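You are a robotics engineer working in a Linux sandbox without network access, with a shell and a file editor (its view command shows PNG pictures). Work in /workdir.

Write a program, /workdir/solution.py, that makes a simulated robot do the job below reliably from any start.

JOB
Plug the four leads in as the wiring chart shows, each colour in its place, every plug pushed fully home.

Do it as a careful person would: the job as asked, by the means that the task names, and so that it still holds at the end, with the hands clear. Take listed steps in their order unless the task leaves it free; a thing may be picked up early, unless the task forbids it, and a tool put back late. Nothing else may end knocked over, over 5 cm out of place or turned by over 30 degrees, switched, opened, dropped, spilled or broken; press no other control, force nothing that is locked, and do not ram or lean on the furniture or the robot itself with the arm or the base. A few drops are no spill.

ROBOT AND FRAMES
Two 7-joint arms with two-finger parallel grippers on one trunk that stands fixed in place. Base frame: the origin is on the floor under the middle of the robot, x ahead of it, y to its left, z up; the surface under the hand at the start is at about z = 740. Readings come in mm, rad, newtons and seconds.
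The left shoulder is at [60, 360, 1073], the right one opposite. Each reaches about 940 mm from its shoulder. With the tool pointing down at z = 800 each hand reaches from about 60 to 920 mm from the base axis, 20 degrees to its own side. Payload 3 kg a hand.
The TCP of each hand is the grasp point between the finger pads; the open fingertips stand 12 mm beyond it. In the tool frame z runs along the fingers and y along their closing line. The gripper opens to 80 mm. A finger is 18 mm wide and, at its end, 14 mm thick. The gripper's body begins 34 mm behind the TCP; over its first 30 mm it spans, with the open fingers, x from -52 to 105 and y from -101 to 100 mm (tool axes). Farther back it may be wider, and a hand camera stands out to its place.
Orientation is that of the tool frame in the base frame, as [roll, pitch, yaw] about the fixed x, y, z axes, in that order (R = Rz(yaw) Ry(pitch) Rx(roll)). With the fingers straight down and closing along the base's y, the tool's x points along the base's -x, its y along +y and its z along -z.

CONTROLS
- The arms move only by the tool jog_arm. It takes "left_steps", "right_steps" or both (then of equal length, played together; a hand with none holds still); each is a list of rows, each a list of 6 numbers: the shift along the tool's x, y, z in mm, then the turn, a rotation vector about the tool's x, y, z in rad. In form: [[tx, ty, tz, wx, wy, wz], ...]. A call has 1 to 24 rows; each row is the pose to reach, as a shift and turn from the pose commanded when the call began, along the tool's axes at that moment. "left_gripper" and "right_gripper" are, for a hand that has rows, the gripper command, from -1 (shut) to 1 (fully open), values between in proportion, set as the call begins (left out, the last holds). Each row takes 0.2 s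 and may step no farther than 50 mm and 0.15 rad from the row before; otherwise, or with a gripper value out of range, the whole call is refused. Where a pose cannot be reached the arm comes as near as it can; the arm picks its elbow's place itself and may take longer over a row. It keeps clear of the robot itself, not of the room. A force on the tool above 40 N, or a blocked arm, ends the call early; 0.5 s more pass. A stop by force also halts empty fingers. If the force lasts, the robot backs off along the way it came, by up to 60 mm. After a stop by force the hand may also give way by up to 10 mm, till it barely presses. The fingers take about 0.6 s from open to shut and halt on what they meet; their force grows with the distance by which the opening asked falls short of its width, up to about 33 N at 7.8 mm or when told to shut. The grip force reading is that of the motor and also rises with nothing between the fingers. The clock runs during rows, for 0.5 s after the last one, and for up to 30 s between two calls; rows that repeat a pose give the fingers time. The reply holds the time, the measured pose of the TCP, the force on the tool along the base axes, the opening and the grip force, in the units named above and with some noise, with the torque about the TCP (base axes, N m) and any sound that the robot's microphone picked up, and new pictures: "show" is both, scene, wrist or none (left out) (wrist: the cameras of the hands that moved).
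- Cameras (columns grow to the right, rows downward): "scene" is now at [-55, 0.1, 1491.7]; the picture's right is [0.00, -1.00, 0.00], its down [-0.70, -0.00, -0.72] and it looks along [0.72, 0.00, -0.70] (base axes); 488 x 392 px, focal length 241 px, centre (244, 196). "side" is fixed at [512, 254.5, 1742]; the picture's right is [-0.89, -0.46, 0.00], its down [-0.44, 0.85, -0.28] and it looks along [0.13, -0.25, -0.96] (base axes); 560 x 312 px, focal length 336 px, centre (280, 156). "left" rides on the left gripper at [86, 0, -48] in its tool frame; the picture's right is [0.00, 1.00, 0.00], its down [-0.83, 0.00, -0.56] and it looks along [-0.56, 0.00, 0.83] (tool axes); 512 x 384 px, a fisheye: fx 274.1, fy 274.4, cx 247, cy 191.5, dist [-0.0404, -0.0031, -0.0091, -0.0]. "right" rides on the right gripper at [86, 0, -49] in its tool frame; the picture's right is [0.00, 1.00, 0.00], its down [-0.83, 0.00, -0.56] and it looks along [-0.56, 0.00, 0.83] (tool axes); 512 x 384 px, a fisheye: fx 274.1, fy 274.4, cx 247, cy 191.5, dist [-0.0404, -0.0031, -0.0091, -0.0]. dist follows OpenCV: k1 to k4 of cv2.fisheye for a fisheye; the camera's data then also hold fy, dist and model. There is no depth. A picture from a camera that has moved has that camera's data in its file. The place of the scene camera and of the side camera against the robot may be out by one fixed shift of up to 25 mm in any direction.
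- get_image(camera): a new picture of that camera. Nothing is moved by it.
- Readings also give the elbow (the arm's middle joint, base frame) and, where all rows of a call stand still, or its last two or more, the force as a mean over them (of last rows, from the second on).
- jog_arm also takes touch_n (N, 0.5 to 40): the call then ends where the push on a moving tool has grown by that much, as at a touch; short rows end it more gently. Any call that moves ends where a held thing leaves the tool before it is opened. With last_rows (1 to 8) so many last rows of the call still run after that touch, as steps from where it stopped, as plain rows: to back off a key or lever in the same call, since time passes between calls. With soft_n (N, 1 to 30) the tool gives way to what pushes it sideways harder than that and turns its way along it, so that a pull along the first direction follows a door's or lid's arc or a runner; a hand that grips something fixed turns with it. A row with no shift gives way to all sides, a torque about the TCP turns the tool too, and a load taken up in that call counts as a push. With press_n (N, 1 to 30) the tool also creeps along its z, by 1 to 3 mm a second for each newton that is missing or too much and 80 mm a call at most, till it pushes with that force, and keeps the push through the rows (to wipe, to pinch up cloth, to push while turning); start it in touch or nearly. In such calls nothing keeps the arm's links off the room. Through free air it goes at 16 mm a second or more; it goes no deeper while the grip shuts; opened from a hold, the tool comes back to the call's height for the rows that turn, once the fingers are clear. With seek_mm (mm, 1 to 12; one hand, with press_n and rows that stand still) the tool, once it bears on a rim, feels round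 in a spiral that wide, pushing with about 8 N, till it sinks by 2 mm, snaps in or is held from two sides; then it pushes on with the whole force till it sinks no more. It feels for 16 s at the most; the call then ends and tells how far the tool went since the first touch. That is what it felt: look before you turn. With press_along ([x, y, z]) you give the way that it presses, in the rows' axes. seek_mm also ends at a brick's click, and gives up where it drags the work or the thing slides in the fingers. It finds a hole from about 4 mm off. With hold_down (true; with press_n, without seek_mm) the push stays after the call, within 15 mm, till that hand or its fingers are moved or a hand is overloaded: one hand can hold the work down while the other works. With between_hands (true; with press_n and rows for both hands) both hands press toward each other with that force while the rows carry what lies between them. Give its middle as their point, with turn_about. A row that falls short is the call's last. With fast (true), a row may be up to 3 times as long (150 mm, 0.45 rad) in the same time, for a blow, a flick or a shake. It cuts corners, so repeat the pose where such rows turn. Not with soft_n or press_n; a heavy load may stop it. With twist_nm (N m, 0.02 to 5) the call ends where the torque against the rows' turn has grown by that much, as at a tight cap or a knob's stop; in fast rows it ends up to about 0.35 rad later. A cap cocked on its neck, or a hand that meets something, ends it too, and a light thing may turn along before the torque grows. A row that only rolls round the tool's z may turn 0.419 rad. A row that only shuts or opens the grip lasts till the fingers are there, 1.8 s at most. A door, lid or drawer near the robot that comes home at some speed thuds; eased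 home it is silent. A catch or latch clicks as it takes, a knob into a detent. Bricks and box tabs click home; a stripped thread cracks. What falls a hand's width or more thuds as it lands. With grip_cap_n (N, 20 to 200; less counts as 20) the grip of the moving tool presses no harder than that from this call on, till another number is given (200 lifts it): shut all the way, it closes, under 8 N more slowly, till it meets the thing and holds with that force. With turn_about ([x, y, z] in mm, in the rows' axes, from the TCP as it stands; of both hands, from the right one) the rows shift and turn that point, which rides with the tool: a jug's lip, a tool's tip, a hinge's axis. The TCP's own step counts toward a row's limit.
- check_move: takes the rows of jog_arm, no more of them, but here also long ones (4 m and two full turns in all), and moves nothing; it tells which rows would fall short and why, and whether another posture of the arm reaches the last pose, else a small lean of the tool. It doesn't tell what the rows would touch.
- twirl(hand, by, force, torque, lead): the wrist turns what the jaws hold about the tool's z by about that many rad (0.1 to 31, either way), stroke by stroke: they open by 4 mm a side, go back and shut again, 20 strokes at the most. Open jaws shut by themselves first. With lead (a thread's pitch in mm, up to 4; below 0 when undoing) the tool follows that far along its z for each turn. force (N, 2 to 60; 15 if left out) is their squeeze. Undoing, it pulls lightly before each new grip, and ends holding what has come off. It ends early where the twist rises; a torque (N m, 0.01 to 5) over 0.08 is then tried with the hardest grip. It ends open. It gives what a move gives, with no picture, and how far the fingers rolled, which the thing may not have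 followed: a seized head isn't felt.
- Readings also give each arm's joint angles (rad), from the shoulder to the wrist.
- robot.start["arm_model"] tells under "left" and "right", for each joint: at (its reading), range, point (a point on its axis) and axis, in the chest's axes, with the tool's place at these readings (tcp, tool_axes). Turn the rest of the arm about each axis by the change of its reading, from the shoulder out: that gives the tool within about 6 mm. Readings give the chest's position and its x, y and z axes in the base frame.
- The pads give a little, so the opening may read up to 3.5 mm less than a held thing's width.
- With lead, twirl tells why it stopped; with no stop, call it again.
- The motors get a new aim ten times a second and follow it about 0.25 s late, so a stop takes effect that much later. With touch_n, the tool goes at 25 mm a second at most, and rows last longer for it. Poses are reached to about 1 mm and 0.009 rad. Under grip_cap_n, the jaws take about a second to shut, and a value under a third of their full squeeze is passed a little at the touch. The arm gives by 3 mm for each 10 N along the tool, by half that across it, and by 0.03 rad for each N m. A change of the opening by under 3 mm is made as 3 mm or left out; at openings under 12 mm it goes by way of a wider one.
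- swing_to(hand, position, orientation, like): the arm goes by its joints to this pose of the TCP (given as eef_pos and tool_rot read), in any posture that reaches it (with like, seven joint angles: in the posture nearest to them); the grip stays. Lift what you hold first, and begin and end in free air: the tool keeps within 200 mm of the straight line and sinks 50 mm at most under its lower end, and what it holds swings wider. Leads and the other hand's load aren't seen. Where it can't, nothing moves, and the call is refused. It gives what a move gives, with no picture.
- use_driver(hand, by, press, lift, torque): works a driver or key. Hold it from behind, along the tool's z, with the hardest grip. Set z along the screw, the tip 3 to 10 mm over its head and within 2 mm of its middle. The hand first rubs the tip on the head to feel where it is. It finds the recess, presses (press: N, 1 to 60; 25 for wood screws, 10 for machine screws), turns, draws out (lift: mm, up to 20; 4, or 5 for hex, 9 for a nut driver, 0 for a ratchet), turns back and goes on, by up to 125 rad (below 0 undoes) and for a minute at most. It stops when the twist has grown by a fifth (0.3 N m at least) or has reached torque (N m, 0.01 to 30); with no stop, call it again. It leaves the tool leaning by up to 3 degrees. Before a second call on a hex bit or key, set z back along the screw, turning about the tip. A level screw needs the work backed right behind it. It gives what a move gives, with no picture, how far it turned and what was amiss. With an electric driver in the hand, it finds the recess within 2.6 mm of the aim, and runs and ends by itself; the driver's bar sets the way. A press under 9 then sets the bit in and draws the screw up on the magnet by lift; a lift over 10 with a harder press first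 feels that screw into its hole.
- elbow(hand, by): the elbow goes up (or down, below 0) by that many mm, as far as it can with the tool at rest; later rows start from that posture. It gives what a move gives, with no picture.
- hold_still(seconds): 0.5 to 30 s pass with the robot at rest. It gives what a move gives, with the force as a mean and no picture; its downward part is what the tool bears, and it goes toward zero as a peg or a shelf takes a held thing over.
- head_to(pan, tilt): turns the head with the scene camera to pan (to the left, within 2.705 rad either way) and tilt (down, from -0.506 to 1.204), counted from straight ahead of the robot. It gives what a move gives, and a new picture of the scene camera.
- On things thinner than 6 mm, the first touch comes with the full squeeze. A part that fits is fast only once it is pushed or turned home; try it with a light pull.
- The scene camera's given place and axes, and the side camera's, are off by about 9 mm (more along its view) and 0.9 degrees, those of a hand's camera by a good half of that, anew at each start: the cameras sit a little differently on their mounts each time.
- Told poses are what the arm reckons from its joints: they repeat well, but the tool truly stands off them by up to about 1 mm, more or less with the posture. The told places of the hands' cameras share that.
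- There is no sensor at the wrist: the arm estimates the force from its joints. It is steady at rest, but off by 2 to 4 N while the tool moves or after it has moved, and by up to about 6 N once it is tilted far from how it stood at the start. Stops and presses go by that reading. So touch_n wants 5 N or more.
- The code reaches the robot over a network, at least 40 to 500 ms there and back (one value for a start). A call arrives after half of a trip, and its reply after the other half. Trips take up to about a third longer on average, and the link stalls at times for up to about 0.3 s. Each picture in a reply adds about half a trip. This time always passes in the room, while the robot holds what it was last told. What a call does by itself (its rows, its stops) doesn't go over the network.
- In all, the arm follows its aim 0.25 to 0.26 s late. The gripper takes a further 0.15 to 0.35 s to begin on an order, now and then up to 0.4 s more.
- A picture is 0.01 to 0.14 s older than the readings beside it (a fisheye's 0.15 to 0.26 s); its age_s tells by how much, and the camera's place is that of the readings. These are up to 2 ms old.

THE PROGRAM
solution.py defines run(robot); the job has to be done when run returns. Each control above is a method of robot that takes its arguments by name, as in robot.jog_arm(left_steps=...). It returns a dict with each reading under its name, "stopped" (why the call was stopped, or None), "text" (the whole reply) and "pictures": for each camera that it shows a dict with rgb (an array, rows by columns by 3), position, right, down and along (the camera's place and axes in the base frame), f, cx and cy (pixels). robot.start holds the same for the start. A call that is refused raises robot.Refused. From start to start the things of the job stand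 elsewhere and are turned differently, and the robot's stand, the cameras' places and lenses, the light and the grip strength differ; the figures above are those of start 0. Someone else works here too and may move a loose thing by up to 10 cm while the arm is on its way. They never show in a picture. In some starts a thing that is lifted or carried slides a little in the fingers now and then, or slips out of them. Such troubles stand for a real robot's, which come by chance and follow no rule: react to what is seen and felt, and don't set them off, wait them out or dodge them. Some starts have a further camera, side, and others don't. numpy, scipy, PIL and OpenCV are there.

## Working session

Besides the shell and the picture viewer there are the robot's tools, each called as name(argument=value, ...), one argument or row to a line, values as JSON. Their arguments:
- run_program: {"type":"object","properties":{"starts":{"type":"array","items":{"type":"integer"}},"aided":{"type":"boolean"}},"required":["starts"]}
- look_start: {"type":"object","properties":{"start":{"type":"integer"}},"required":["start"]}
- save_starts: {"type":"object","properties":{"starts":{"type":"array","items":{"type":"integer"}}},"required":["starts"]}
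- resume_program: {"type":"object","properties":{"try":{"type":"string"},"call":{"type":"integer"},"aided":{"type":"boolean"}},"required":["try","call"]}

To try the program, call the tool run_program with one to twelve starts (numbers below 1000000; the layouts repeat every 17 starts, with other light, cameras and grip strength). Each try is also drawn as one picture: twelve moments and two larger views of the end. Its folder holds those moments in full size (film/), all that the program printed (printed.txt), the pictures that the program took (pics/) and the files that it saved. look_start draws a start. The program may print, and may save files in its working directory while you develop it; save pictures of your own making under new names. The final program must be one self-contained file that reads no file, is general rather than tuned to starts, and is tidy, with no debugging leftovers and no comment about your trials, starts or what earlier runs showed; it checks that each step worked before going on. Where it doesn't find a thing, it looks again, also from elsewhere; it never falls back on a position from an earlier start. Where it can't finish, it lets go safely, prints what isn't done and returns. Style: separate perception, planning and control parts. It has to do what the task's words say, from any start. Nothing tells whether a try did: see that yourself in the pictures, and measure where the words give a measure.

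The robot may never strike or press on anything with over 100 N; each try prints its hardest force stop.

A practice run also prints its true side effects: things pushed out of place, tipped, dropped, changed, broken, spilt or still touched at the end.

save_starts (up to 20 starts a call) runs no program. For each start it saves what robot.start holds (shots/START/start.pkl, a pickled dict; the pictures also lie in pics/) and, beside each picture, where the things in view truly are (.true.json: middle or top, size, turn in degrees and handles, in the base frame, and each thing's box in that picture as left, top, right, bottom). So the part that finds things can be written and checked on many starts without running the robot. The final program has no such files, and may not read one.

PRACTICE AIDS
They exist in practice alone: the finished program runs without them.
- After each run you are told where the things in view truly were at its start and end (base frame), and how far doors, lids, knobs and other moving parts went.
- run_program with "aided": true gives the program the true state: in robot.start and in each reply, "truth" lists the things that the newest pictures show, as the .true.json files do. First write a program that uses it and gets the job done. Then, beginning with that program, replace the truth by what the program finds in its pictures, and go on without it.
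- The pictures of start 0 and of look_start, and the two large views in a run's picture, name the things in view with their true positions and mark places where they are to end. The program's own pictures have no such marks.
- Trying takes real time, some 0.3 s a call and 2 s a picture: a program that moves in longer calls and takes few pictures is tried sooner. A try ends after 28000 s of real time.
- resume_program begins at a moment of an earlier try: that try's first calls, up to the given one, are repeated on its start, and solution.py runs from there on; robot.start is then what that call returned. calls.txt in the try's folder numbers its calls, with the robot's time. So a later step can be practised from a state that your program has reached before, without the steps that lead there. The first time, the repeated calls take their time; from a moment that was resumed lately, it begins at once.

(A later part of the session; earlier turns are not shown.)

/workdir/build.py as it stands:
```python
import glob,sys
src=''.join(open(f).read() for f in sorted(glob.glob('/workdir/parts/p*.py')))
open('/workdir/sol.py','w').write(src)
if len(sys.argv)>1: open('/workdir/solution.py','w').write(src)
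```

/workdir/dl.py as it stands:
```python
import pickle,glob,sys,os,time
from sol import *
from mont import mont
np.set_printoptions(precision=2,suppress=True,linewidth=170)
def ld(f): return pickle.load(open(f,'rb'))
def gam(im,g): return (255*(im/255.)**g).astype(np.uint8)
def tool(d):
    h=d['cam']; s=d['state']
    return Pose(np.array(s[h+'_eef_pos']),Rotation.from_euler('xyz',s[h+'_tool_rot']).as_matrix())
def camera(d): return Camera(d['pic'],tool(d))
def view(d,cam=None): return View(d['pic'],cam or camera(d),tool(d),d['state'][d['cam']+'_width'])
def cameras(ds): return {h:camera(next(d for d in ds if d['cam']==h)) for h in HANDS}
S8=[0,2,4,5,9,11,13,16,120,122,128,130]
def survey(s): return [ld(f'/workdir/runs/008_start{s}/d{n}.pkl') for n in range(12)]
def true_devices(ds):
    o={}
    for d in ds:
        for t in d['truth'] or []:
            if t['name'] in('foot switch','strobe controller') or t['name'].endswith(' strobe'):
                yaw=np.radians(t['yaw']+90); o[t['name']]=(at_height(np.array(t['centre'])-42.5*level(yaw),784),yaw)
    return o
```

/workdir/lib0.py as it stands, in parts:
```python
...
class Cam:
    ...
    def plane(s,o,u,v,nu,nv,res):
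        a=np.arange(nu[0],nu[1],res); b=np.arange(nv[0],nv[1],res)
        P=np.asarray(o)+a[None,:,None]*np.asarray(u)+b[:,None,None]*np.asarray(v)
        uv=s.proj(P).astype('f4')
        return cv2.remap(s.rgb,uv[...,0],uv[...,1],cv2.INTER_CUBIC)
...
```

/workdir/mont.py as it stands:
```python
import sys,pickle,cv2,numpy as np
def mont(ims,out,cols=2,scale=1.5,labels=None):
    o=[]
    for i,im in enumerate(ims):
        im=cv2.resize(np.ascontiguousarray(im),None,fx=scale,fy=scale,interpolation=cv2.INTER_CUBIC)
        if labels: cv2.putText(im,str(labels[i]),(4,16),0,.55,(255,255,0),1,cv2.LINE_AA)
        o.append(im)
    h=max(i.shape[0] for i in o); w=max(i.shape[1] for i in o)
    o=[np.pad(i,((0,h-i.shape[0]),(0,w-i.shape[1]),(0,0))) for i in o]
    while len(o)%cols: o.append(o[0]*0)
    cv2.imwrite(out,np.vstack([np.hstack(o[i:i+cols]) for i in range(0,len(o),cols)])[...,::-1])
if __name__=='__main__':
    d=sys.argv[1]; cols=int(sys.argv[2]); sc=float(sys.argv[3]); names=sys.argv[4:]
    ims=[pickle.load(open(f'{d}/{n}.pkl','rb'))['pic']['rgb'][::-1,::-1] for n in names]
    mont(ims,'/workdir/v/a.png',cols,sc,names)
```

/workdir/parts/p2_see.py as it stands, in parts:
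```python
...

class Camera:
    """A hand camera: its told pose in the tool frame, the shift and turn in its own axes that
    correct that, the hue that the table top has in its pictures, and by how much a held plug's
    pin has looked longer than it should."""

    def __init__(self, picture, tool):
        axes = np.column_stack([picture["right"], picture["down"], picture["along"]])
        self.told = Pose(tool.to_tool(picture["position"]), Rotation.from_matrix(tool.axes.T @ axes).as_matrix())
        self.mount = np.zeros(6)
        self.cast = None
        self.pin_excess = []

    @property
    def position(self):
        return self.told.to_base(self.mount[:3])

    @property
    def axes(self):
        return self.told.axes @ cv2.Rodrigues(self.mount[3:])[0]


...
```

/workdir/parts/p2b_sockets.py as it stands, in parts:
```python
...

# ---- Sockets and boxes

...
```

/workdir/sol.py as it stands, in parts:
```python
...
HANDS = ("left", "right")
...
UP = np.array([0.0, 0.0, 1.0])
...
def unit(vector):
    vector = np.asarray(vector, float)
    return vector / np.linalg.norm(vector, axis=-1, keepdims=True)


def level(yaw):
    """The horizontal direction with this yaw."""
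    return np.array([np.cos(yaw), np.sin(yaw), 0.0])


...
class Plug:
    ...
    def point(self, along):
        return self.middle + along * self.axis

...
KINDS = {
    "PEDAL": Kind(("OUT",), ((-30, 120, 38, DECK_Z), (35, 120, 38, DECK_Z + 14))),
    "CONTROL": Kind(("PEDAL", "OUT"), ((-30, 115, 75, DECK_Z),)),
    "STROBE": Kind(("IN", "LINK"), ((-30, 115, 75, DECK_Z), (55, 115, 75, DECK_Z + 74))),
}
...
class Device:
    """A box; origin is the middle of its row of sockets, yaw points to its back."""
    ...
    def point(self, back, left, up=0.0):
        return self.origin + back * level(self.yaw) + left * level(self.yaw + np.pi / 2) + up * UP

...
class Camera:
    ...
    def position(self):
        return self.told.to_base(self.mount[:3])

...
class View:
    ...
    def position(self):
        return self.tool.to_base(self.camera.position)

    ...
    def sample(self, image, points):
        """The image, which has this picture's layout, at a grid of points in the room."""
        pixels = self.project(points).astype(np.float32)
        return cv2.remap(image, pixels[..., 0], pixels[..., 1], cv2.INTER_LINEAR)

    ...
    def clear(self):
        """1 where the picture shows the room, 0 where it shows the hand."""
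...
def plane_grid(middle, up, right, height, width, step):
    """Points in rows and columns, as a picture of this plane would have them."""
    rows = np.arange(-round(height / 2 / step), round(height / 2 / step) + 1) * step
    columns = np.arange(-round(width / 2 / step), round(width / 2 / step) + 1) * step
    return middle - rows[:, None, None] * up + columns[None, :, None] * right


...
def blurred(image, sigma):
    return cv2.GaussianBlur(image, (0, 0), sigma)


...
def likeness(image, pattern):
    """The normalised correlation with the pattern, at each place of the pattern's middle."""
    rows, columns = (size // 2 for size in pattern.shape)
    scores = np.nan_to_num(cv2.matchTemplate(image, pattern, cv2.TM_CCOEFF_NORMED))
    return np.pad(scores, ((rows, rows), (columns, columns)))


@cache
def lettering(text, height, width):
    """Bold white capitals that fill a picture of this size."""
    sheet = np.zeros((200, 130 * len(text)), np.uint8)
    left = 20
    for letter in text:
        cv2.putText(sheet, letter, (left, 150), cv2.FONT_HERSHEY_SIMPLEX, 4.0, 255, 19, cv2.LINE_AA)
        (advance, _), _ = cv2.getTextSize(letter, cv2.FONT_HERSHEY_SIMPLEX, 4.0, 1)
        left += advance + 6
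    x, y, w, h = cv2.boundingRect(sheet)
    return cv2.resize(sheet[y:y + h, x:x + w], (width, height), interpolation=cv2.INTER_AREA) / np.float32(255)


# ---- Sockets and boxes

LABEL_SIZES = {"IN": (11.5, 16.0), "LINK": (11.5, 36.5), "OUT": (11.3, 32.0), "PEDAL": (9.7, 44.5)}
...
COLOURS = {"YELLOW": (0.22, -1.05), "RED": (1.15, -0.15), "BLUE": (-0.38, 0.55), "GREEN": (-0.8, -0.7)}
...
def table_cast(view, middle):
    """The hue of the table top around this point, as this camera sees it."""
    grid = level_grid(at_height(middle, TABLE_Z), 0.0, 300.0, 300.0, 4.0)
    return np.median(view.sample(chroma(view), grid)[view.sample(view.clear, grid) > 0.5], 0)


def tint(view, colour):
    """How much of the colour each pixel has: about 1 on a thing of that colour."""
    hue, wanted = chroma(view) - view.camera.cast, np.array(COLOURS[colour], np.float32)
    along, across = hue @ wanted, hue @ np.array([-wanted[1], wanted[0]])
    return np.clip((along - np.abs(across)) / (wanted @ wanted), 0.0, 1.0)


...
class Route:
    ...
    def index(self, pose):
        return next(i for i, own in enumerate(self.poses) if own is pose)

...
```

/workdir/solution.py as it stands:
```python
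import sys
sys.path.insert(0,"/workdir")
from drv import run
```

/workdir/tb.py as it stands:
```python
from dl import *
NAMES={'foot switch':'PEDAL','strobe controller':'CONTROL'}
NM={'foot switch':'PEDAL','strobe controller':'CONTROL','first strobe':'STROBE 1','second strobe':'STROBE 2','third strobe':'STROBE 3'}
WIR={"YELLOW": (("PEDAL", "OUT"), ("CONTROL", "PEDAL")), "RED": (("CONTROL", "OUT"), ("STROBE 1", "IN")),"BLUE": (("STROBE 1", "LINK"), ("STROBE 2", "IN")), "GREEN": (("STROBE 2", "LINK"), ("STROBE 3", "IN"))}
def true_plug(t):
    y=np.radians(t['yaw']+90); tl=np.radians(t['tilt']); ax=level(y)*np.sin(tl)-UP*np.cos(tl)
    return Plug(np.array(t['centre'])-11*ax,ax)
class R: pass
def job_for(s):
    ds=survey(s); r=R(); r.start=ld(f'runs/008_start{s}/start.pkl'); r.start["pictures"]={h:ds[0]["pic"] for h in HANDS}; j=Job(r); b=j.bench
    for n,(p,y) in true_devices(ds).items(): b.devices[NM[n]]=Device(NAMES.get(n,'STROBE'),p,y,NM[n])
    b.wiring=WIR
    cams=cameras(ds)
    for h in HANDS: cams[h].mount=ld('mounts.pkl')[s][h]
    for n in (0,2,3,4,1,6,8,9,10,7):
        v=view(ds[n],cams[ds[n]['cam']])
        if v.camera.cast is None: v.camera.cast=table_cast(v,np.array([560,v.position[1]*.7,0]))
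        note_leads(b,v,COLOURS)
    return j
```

View /workdir/v/a.png

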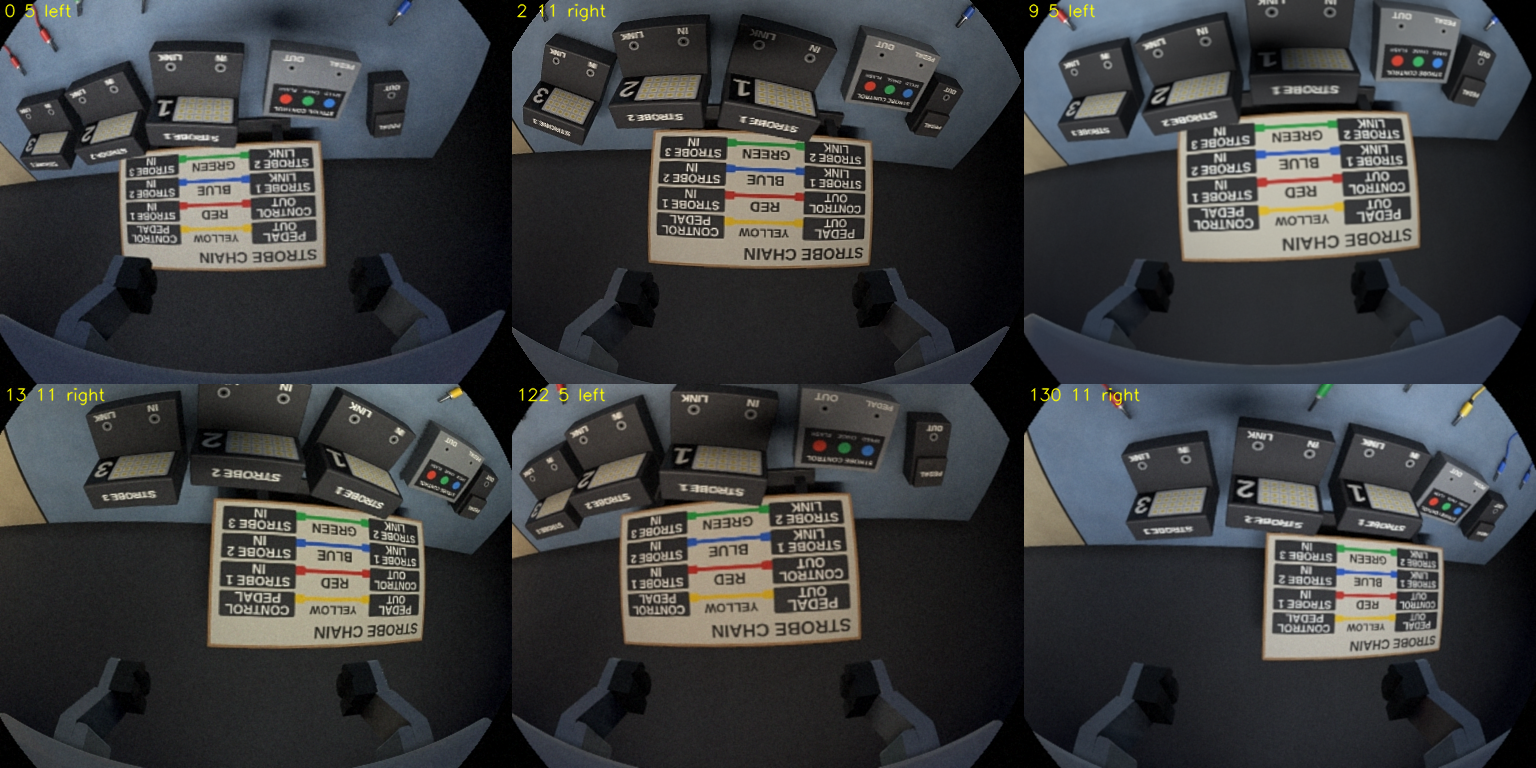

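```bash
cd /workdir && cat > t1.py <<'EOF'
from dl import *
ims=[];L=[]
for s,n in ((9,5),(13,11),(122,5),(130,11)):
    ds=survey(s); d=ds[n]; v=view(d); v.camera.mount=ld('mounts.pkl')[s][d['cam']]
    D=true_devices(ds); row=np.median([p[0] for p,y in D.values()])
    up=UP*np.cos(.35)+level(0)*np.sin(.35)
    g=plane_grid(np.array([row+235,0,890.]),up,-level(np.pi/2),330,700,1.0)
    im=v.sample(v.rgb,g); ims.append(gam(im,.7)); L.append(f'{s} {n} {row:.0f}')
mont(ims,'v/a.png',2,1.0,L)
ims=[]
for s in (9,13,122):
    ds=survey(s); D=true_devices(ds)
    for k in ('first','second','third'):
        p,y=D[k+' strobe']; dev=Device('STROBE',p,y)
        best=None
        for d in ds[:5]+ds[6:11]:
            v=view(d); v.camera.mount=ld('mounts.pkl')[s][d['cam']]; c=dev.point(57,-55,37); r=v.position-c
            q=-(r@level(y))/np.linalg.norm(r)**2*(v.sample(v.clear,c[None,None])[0,0])
            if best is None or q>best[0]: best=(q,v)
        v=best[1]; ims.append(gam(v.sample(v.rgb,plane_grid(dev.point(57,-40,37),UP,level(y-np.pi/2),90,90,.6)),.6))
a=cv2.imread('v/a.png'); b=np.hstack(ims)[...,::-1]; W=max(a.shape[1],b.shape[1])
cv2.imwrite('v/a.png',np.vstack([np.pad(x,((0,0),(0,W-x.shape[1]),(0,0))) for x in (a,b)]))
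EOF
python3 t1.py
```

```text
(no output)
```

View /workdir/v/a.png

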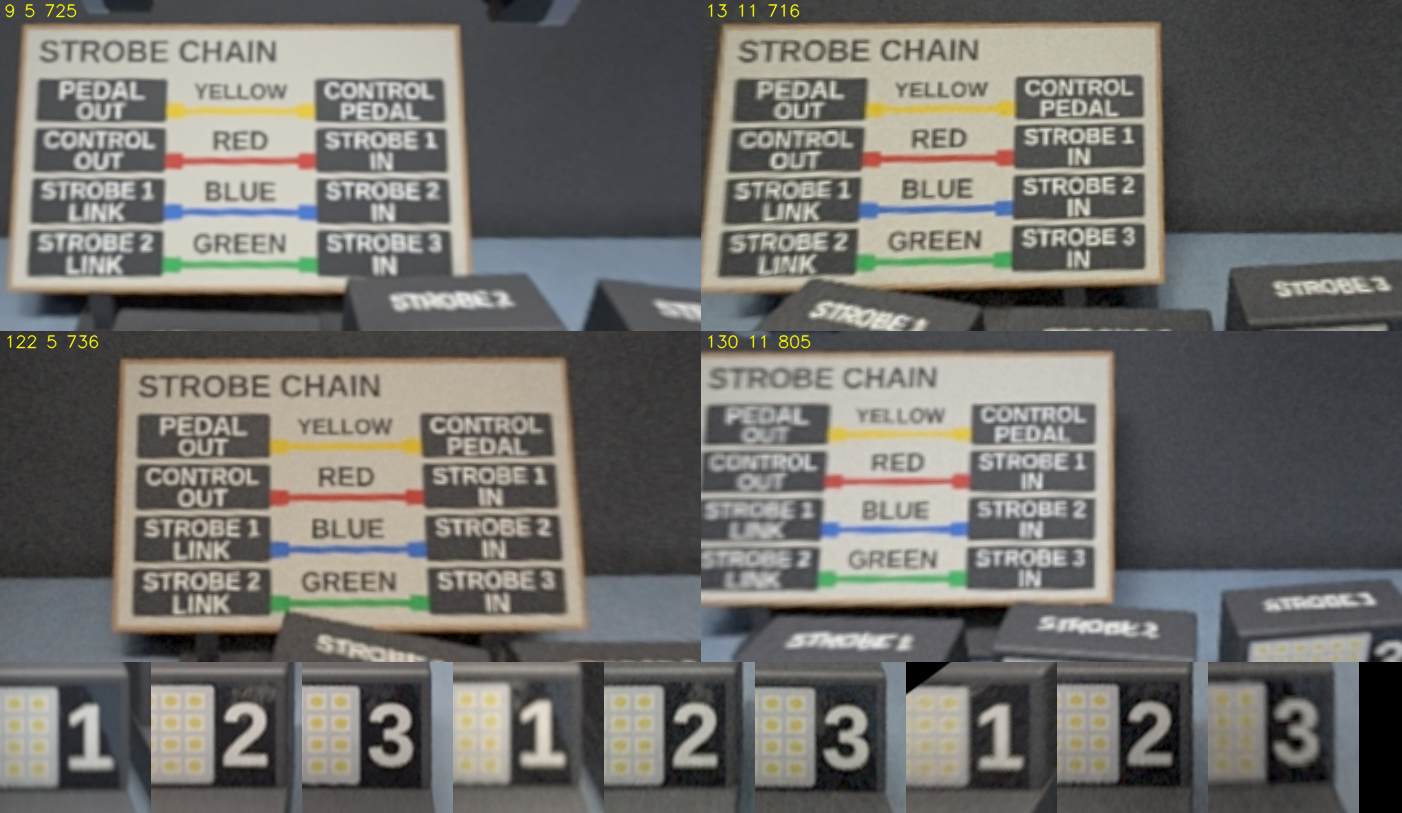

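```bash
cd /workdir && cat > parts/p2e_chart.py <<'EOF'


# ---- The strobes' numbers and the wiring chart

WORD_WIDTHS = {"IN": 1.4, "LINK": 3.3, "OUT": 3.0, "PEDAL": 4.85, "CONTROL": 7.1, "STROBE": 6.0,
               "1": 0.55, "2": 0.68, "3": 0.68}     # in letter heights
NUMBERS = ("1", "2", "3")
CHART_UP, CHART_RIGHT = unit([0.45, 0.0, 0.9]), level(-np.pi / 2)
BAR_LENGTH = 150.0                  # of a row's coloured bar, which joins two dark fields


def word_score(view, word, middle, up, right, heights, play):
    """How well this word, in light letters, fits near this place on a plane."""
    scores = []
    for height in heights:
        step = height / 20.0
        pattern = blurred(np.pad(lettering(word, 20, round(20 * WORD_WIDTHS[word])), 4), 1.2)
        size = np.array(pattern.shape) * step + 2 * np.array(play)
        image = view.sample(view.grey, plane_grid(middle, up, right, *size, step))
        scores.append(cv2.matchTemplate(np.exp(image), pattern, cv2.TM_CCOEFF_NORMED).max())
    return max(scores)


def number_place(strobe):
    return strobe.point(57.0, -49.0, 37.0)


def strobe_number(views, strobe):
    """The number on the front of this strobe's head, or None if no picture shows it well."""
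    place, right = number_place(strobe), level(strobe.yaw - np.pi / 2)
    scores = [[word_score(view, number, place, UP, right, [38.0], (7.0, 7.0)) for number in NUMBERS]
              for view in views if unit(place - view.position) @ level(strobe.yaw) > 0.3]
    best = np.max([[0.0] * len(NUMBERS), *scores], 0)
    return NUMBERS[best.argmax()] if best.max() > 0.65 else None


def chart_bars(view, middle):
    """The middles of the coloured bars on the chart, which is sought around this point."""
    step = 1.5
    grid = plane_grid(middle, CHART_UP, CHART_RIGHT, 340.0, 900.0, step)
    down, across = np.abs(np.mgrid[-10:11, -80:81]) * step
    bars = {}
    for colour in COLOURS:
        shade, fits = view.sample(tint(view, colour), grid), []
        for scale in np.arange(0.85, 1.16, 0.02):
            half = scale * BAR_LENGTH / 2
            pattern = np.clip(half - across, 0, step) * (down < np.where(across > half - 16.0, 6.0, 3.0))
            scores = likeness(shade, blurred(pattern.astype(np.float32), 1.0)) * (cv2.blur(shade, (91, 3)) > 0.25)
            fits.append((scores.max(), scale, grid[np.unravel_index(scores.argmax(), scores.shape)]))
        score, scale, place = max(fits, key=lambda fit: fit[0])
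        if score > 0.7:
            bars[colour] = view.position + (place - view.position) / scale
    return bars


def chart_field(view, middle):
    """The socket that the chart's field with its lower line here names, or None."""
    def best(words, place, play, least):
        scores = [word_score(view, word, place, CHART_UP, CHART_RIGHT, (15.0, 16.2, 17.5), play) for word in words]
        return words[int(np.argmax(scores))] if max(scores) > least else None

    upper = middle + 21.0 * CHART_UP
    kind = best(list(KINDS), upper, (5.0, 15.0), 0.4)
    label = kind and best(KINDS[kind].labels, middle, (5.0, 6.0), 0.5)
    if label and kind == "STROBE":
        number = best(NUMBERS, upper + 51.0 * CHART_RIGHT, (4.0, 4.0), 0.5)
        return number and (f"{kind} {number}", label)
    return label and (kind, label)


def chart_wiring(view, bars):
    """The two sockets of each colour as the chart has them, or None if it cannot all be read."""
    wiring = {colour: tuple(chart_field(view, bar + side * 139.0 * CHART_RIGHT) for side in (-1, 1))
              for colour, bar in bars.items()}
    sockets = {socket for pair in wiring.values() for socket in pair if socket}
    return wiring if len(sockets) == 2 * len(COLOURS) else None
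EOF
python3 build.py; cat > t1.py <<'EOF'
from tb import *
import sol
M=ld('mounts.pkl'); LOG=[]
ws=sol.word_score
def w2(*a): r=ws(*a); LOG.append((a[1],r)); return r
sol.word_score=w2
for s in S8:
    ds=survey(s); D=true_devices(ds); row=np.median([p[0] for p,y in D.values()]); cams=cameras(ds)
    for h in HANDS: cams[h].mount=M[s][h]
    V=[view(d,cams[d['cam']]) for d in ds]
    for n in (0,6): V[n].camera.cast=table_cast(V[n],np.array([560,V[n].position[1]*.8,0]))
    o=''
    for k in ('first','second','third'):
        LOG.clear(); r=strobe_number(V[:5]+V[6:11],Device('STROBE',*D[k+' strobe'])); o+=f"{r}{np.array([x[1] for x in LOG]).reshape(-1,3).max(0) if LOG else ''} "
    print(s,o)
    for n in (5,11):
        t=time.time(); bars=chart_bars(V[n],np.array([row+235,0,890.])); LOG.clear(); w=chart_wiring(V[n],bars)
        B=np.array(list(bars.values()))
        print('   ',len(bars),w==WIR,(B[0]-[row,0,0]).round(),(B[-1]-B[0]).round(),'t %.1f'%(time.time()-t),'' if w==WIR else [(c,x) for c,b in bars.items() for i,x in enumerate(chart_field(V[n],b+sd*139*CHART_RIGHT) for sd in(-1,1)) if x!=WIR[c][i]])
EOF
python3 t1.py
```

```text
0 1[0.79 0.73 0.65] 2[0.62 0.9  0.72] 3[0.75 0.77 0.83] 
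    4 True [255. -29. 942.] [ -75.    2. -126.] t 0.3 
    4 False [253. -20. 939.] [ -66.    0. -132.] t 0.3 [('BLUE', ('STROBE 1', 'IN'))]
2 1[0.79 0.72 0.63] 2[0.62 0.86 0.67] 3[0.77 0.79 0.83] 
    4 False [256. -39. 943.] [ -66.    0. -132.] t 0.3 [('GREEN', ('STROBE 2', 'IN'))]
    4 False [256. -34. 943.] [ -66.    0. -132.] t 0.3 [('GREEN', ('STROBE 2', 'IN'))]
4 1[0.79 0.71 0.63] 2[0.63 0.89 0.68] 3[0.74 0.76 0.81] 
    4 True [266.  20. 942.] [ -66.   -2. -133.] t 0.3 
    4 True [266.  27. 942.] [ -66.   -2. -133.] t 0.3 
5 1[0.79 0.69 0.62] 2[0.61 0.88 0.71] 3[0.74 0.76 0.81] 
    4 True [266.  69. 942.] [ -66.    0. -131.] t 0.3 
    4 False [266.  74. 942.] [ -66.    0. -131.] t 0.3 [('BLUE', ('STROBE 2', 'IN'))]
9 1[0.8  0.72 0.64] 2[0.64 0.89 0.72] 3[0.74 0.77 0.82] 
    4 False [255. 109. 940.] [ -73.   -0. -126.] t 0.3 [('RED', ('STROBE 2', 'IN'))]
    4 True [254. 119. 939.] [ -66.    0. -132.] t 0.3 
11 1[0.78 0.69 0.61] 2[0.61 0.9  0.71] 3[0.72 0.74 0.81] 
    4 False [269. 152. 946.] [ -56.    1. -137.] t 0.4 [('RED', ('STROBE 2', 'IN'))]
    4 False [279. 160. 940.] [ -66.    0. -131.] t 0.3 [('RED', ('STROBE 2', 'IN'))]
13 1[0.8  0.73 0.65] 2[0.67 0.9  0.73] 3[0.75 0.75 0.81] 
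    4 False [256. 108. 943.] [ -72.   -2. -125.] t 0.3 [('RED', ('STROBE 2', 'IN')), ('BLUE', ('STROBE 2', 'LINK')), ('GREEN', ('STROBE 2', 'IN')), ('GREEN', ('STROBE 2', 'IN'))]
    4 False [256. 111. 943.] [ -66.   -1. -132.] t 0.3 [('RED', ('STROBE 2', 'IN'))]
16 1[0.77 0.72 0.63] 2[0.61 0.89 0.73] 3[0.72 0.79 0.84] 
    4 True [246. 109. 944.] [ -65.    0. -130.] t 0.4 
    4 False [245. 114. 943.] [ -65.    0. -130.] t 0.3 [('RED', ('STROBE 2', 'IN'))]
120 1[0.79 0.7  0.62] 2[0.65 0.9  0.73] 3[0.77 0.77 0.82] 
    4 True [266.  -7. 942.] [ -66.    0. -131.] t 0.3 
    4 True [266.  -2. 942.] [ -66.    2. -131.] t 0.3 
122 1[0.79 0.72 0.64] 2[0.62 0.89 0.69] 3[0.76 0.75 0.8 ] 
    4 True [245.   7. 940.] [ -66.    0. -132.] t 0.3 
    4 False [245.  15. 940.] [ -66.    0. -133.] t 0.3 [('BLUE', ('STROBE 3', 'LINK'))]
128 1[0.79 0.7  0.63] 2[0.62 0.89 0.71] 3[0.72 0.76 0.84] 
    4 True [254. 111. 939.] [ -66.    0. -132.] t 0.3 
    4 True [254. 119. 939.] [ -66.    0. -133.] t 0.4 
130 1[0.78 0.72 0.64] 2[0.58 0.9  0.69] 3[0.73 0.77 0.83] 
    4 False [280. 155. 942.] [ -66.    0. -131.] t 0.4 [('BLUE', ('STROBE 1', 'IN')), ('GREEN', ('STROBE 2', 'IN'))]
    4 False [279. 162. 942.] [ -75.   -5. -126.] t 0.3 [('RED', ('STROBE 2', 'IN')), ('BLUE', ('STROBE 2', 'LINK'))]
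```

```bash
cd /workdir && python3 - <<'EOF'
p='parts/p2_see.py'; s=open(p).read()
a=s.index('@cache\ndef lettering')
s=s[:a]+'''@cache
def lettering(text, height, width):
    """Bold white capitals, or a digit, that fill a picture of this size."""
    sheet = np.zeros((200, 130 * len(text)), np.uint8)
    left = 20
    for letter in text:
        if letter in DIGIT_STROKES:
            cv2.polylines(sheet, [np.reshape(DIGIT_STROKES[letter], (-1, 2)) + (left, 50)], False, 255, 17, cv2.LINE_AA)
        else:
            cv2.putText(sheet, letter, (left, 150), cv2.FONT_HERSHEY_SIMPLEX, 4.0, 255, 19, cv2.LINE_AA)
        left += cv2.getTextSize(letter, cv2.FONT_HERSHEY_SIMPLEX, 4.0, 1)[0][0] + 6
    x, y, w, h = cv2.boundingRect(sheet)
    return cv2.resize(sheet[y:y + h, x:x + w], (width, height), interpolation=cv2.INTER_AREA) / np.float32(255)
'''
s=s.replace('''

class Camera:''','''
DIGIT_STROKES = {"1": (10, 24, 37, 8, 37, 92, 10, 92, 62, 92),
                 "2": (10, 26, 16, 13, 34, 8, 53, 13, 58, 30, 50, 47, 20, 72, 9, 92, 61, 92),
                 "3": (10, 24, 17, 12, 34, 8, 52, 12, 57, 28, 48, 43, 30, 48, 50, 53, 60, 70, 53, 87, 34, 92, 16, 88, 8, 75)}


class Camera:''',1)
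open(p,'w').write(s)
p='parts/p2e_chart.py'; s=open(p).read()
s=s.replace('"1": 0.55, "2": 0.68, "3": 0.68}','"1": 0.68, "2": 0.68, "3": 0.68}')
open(p,'w').write(s)
EOF
python3 build.py; python3 t1.py | cut -c1-200
```

```text
0 1[0.79 0.73 0.65] 2[0.62 0.9  0.72] 3[0.75 0.77 0.83] 
    4 True [255. -29. 942.] [ -75.    2. -126.] t 0.4 
    4 False [253. -20. 939.] [ -66.    0. -132.] t 0.4 [('BLUE', ('STROBE 1', 'IN'))]
2 1[0.79 0.72 0.63] 2[0.62 0.86 0.67] 3[0.77 0.79 0.83] 
    4 False [256. -39. 943.] [ -66.    0. -132.] t 0.4 [('GREEN', ('STROBE 2', 'IN'))]
    4 False [256. -34. 943.] [ -66.    0. -132.] t 0.3 [('GREEN', ('STROBE 2', 'IN'))]
4 1[0.79 0.71 0.63] 2[0.63 0.89 0.68] 3[0.74 0.76 0.81] 
    4 True [266.  20. 942.] [ -66.   -2. -133.] t 0.3 
    4 True [266.  27. 942.] [ -66.   -2. -133.] t 0.3 
5 1[0.79 0.69 0.62] 2[0.61 0.88 0.71] 3[0.74 0.76 0.81] 
    4 True [266.  69. 942.] [ -66.    0. -131.] t 0.3 
    4 False [266.  74. 942.] [ -66.    0. -131.] t 0.3 [('BLUE', ('STROBE 2', 'IN'))]
9 1[0.8  0.72 0.64] 2[0.64 0.89 0.72] 3[0.74 0.77 0.82] 
    4 False [255. 109. 940.] [ -73.   -0. -126.] t 0.3 [('RED', ('STROBE 2', 'IN'))]
    4 True [254. 119. 939.] [ -66.    0. -132.] t 0.3 
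11 1[0.78 0.69 0.61] 2[0.61 0.9  0.71] 3[0.72 0.74 0.81] 
    4 False [269. 152. 946.] [ -56.    1. -137.] t 0.3 [('RED', ('STROBE 2', 'IN'))]
    4 False [279. 160. 940.] [ -66.    0. -131.] t 0.3 [('RED', ('STROBE 2', 'IN'))]
13 1[0.8  0.73 0.65] 2[0.67 0.9  0.73] 3[0.75 0.75 0.81] 
    4 False [256. 108. 943.] [ -72.   -2. -125.] t 0.3 [('RED', ('STROBE 2', 'IN')), ('BLUE', ('STROBE 2', 'LINK')), ('GREEN', ('STROBE 2', 'IN')), ('GREEN', ('STROBE 2', 'IN'))]
    4 False [256. 111. 943.] [ -66.   -1. -132.] t 0.3 [('RED', ('STROBE 2', 'IN'))]
16 1[0.77 0.72 0.63] 2[0.61 0.89 0.73] 3[0.72 0.79 0.84] 
    4 True [246. 109. 944.] [ -65.    0. -130.] t 0.3 
    4 False [245. 114. 943.] [ -65.    0. -130.] t 0.3 [('RED', ('STROBE 2', 'IN'))]
120 1[0.79 0.7  0.62] 2[0.65 0.9  0.73] 3[0.77 0.77 0.82] 
    4 True [266.  -7. 942.] [ -66.    0. -131.] t 0.3 
    4 True [266.  -2. 942.] [ -66.    2. -131.] t 0.3 
122 1[0.79 0.72 0.64] 2[0.62 0.89 0.69] 3[0.76 0.75 0.8 ] 
    4 True [245.   7. 940.] [ -66.    0. -132.] t 0.3 
    4 False [245.  15. 940.] [ -66.    0. -133.] t 0.3 [('BLUE', ('STROBE 3', 'LINK'))]
128 1[0.79 0.7  0.63] 2[0.62 0.89 0.71] 3[0.72 0.76 0.84] 
    4 True [254. 111. 939.] [ -66.    0. -132.] t 0.3 
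    4 True [254. 119. 939.] [ -66.    0. -133.] t 0.3 
130 1[0.78 0.72 0.64] 2[0.58 0.9  0.69] 3[0.73 0.77 0.83] 
    4 False [280. 155. 942.] [ -66.    0. -131.] t 0.3 [('BLUE', ('STROBE 1', 'IN')), ('GREEN', ('STROBE 2', 'IN'))]
    4 False [279. 162. 942.] [ -75.   -5. -126.] t 0.3 [('RED', ('STROBE 2', 'IN')), ('BLUE', ('STROBE 2', 'LINK'))]Traceback (most recent call last):
  File "<stdin>", line 2, in <module>
ValueError: substring not found
```

```bash
cd /workdir && python3 - <<'EOF'
p='parts/p2b_sockets.py'; s=open(p).read()
a=s.index('@cache\ndef lettering'); b=s.index('# ---- Sockets and boxes')
s=s[:a]+'''@cache
def lettering(text, height, width):
    """Bold white capitals, or a digit, that fill a picture of this size."""
    sheet = np.zeros((200, 130 * len(text)), np.uint8)
    left = 20
    for letter in text:
        if letter in DIGIT_STROKES:
            cv2.polylines(sheet, [np.reshape(DIGIT_STROKES[letter], (-1, 2)) + (left, 50)], False, 255, 17, cv2.LINE_AA)
        else:
            cv2.putText(sheet, letter, (left, 150), cv2.FONT_HERSHEY_SIMPLEX, 4.0, 255, 19, cv2.LINE_AA)
        left += cv2.getTextSize(letter, cv2.FONT_HERSHEY_SIMPLEX, 4.0, 1)[0][0] + 6
    x, y, w, h = cv2.boundingRect(sheet)
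    return cv2.resize(sheet[y:y + h, x:x + w], (width, height), interpolation=cv2.INTER_AREA) / np.float32(255)


'''+s[b:]
open(p,'w').write(s)
p='parts/p2_see.py'; s=open(p).read()
s=s.replace('''

class Camera:''','''
DIGIT_STROKES = {"1": (10, 24, 37, 8, 37, 92, 10, 92, 62, 92),
                 "2": (10, 26, 16, 13, 34, 8, 53, 13, 58, 30, 50, 47, 20, 72, 9, 92, 61, 92),
                 "3": (10, 24, 17, 12, 34, 8, 52, 12, 57, 28, 48, 43, 30, 48, 50, 53, 60, 70, 53, 87, 34, 92, 16, 88, 8, 75)}


class Camera:''',1).replace('-30)))\n\nDIGIT','-30)))\nDIGIT')
open(p,'w').write(s)
p='parts/p2e_chart.py'; s=open(p).read()
s=s.replace('"1": 0.55, "2": 0.68, "3": 0.68}','"1": 0.68, "2": 0.68, "3": 0.68}')
open(p,'w').write(s)
EOF
python3 build.py; python3 t1.py | sed 's/\[.*t 0\.[0-9]//' | cut -c1-150 | paste - - -
```

```text
0 1[0.95 0.7  0.65] 2[0.73 0.91 0.76] 3[0.72 0.78 0.91] 	    4 True  	    4 False  [('BLUE', ('STROBE 1', 'IN'))]
2 1[0.93 0.7  0.63] 2[0.66 0.91 0.76] 3[0.73 0.79 0.89] 	    4 False  [('GREEN', ('STROBE 2', 'IN'))]	    4 False  [('GREEN', ('STROBE 2', 'IN'))]
4 1[0.94 0.69 0.64] 2[0.72 0.91 0.77] 3[0.69 0.76 0.89] 	    4 True  	    4 True  
5 1[0.92 0.67 0.61] 2[0.73 0.93 0.77] 3[0.73 0.76 0.9 ] 	    4 True  	    4 False  [('BLUE', ('STROBE 1', 'IN'))]
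9 1[0.93 0.69 0.64] 2[0.73 0.93 0.8 ] 3[0.72 0.78 0.89] 	    4 True  	    4 True  
11 1[0.93 0.67 0.61] 2[0.71 0.93 0.78] 3[0.71 0.76 0.88] 	    4 True  	    4 True  
13 1[0.94 0.71 0.65] 2[0.73 0.92 0.81] 3[0.71 0.76 0.9 ] 	    4 False  [('GREEN', ('STROBE 2', 'IN')), ('GREEN', ('STROBE 1', 'IN'))]	    4 True  
16 1[0.94 0.7  0.63] 2[0.71 0.94 0.79] 3[0.75 0.8  0.92] 	    4 True  	    4 True  
120 1[0.93 0.68 0.62] 2[0.73 0.93 0.79] 3[0.68 0.77 0.9 ] 	    4 True  	    4 True  
122 1[0.93 0.69 0.63] 2[0.69 0.92 0.78] 3[0.69 0.76 0.88] 	    4 True  	    4 True  
128 1[0.94 0.67 0.63] 2[0.74 0.92 0.78] 3[0.73 0.78 0.9 ] 	    4 True  	    4 True  
130 1[0.94 0.7  0.64] 2[0.68 0.93 0.77] 3[0.74 0.78 0.91] 	    4 False  [('BLUE', ('STROBE 1', 'IN')), ('GREEN', ('STROBE 2', 'IN'))]	    4 True  
```

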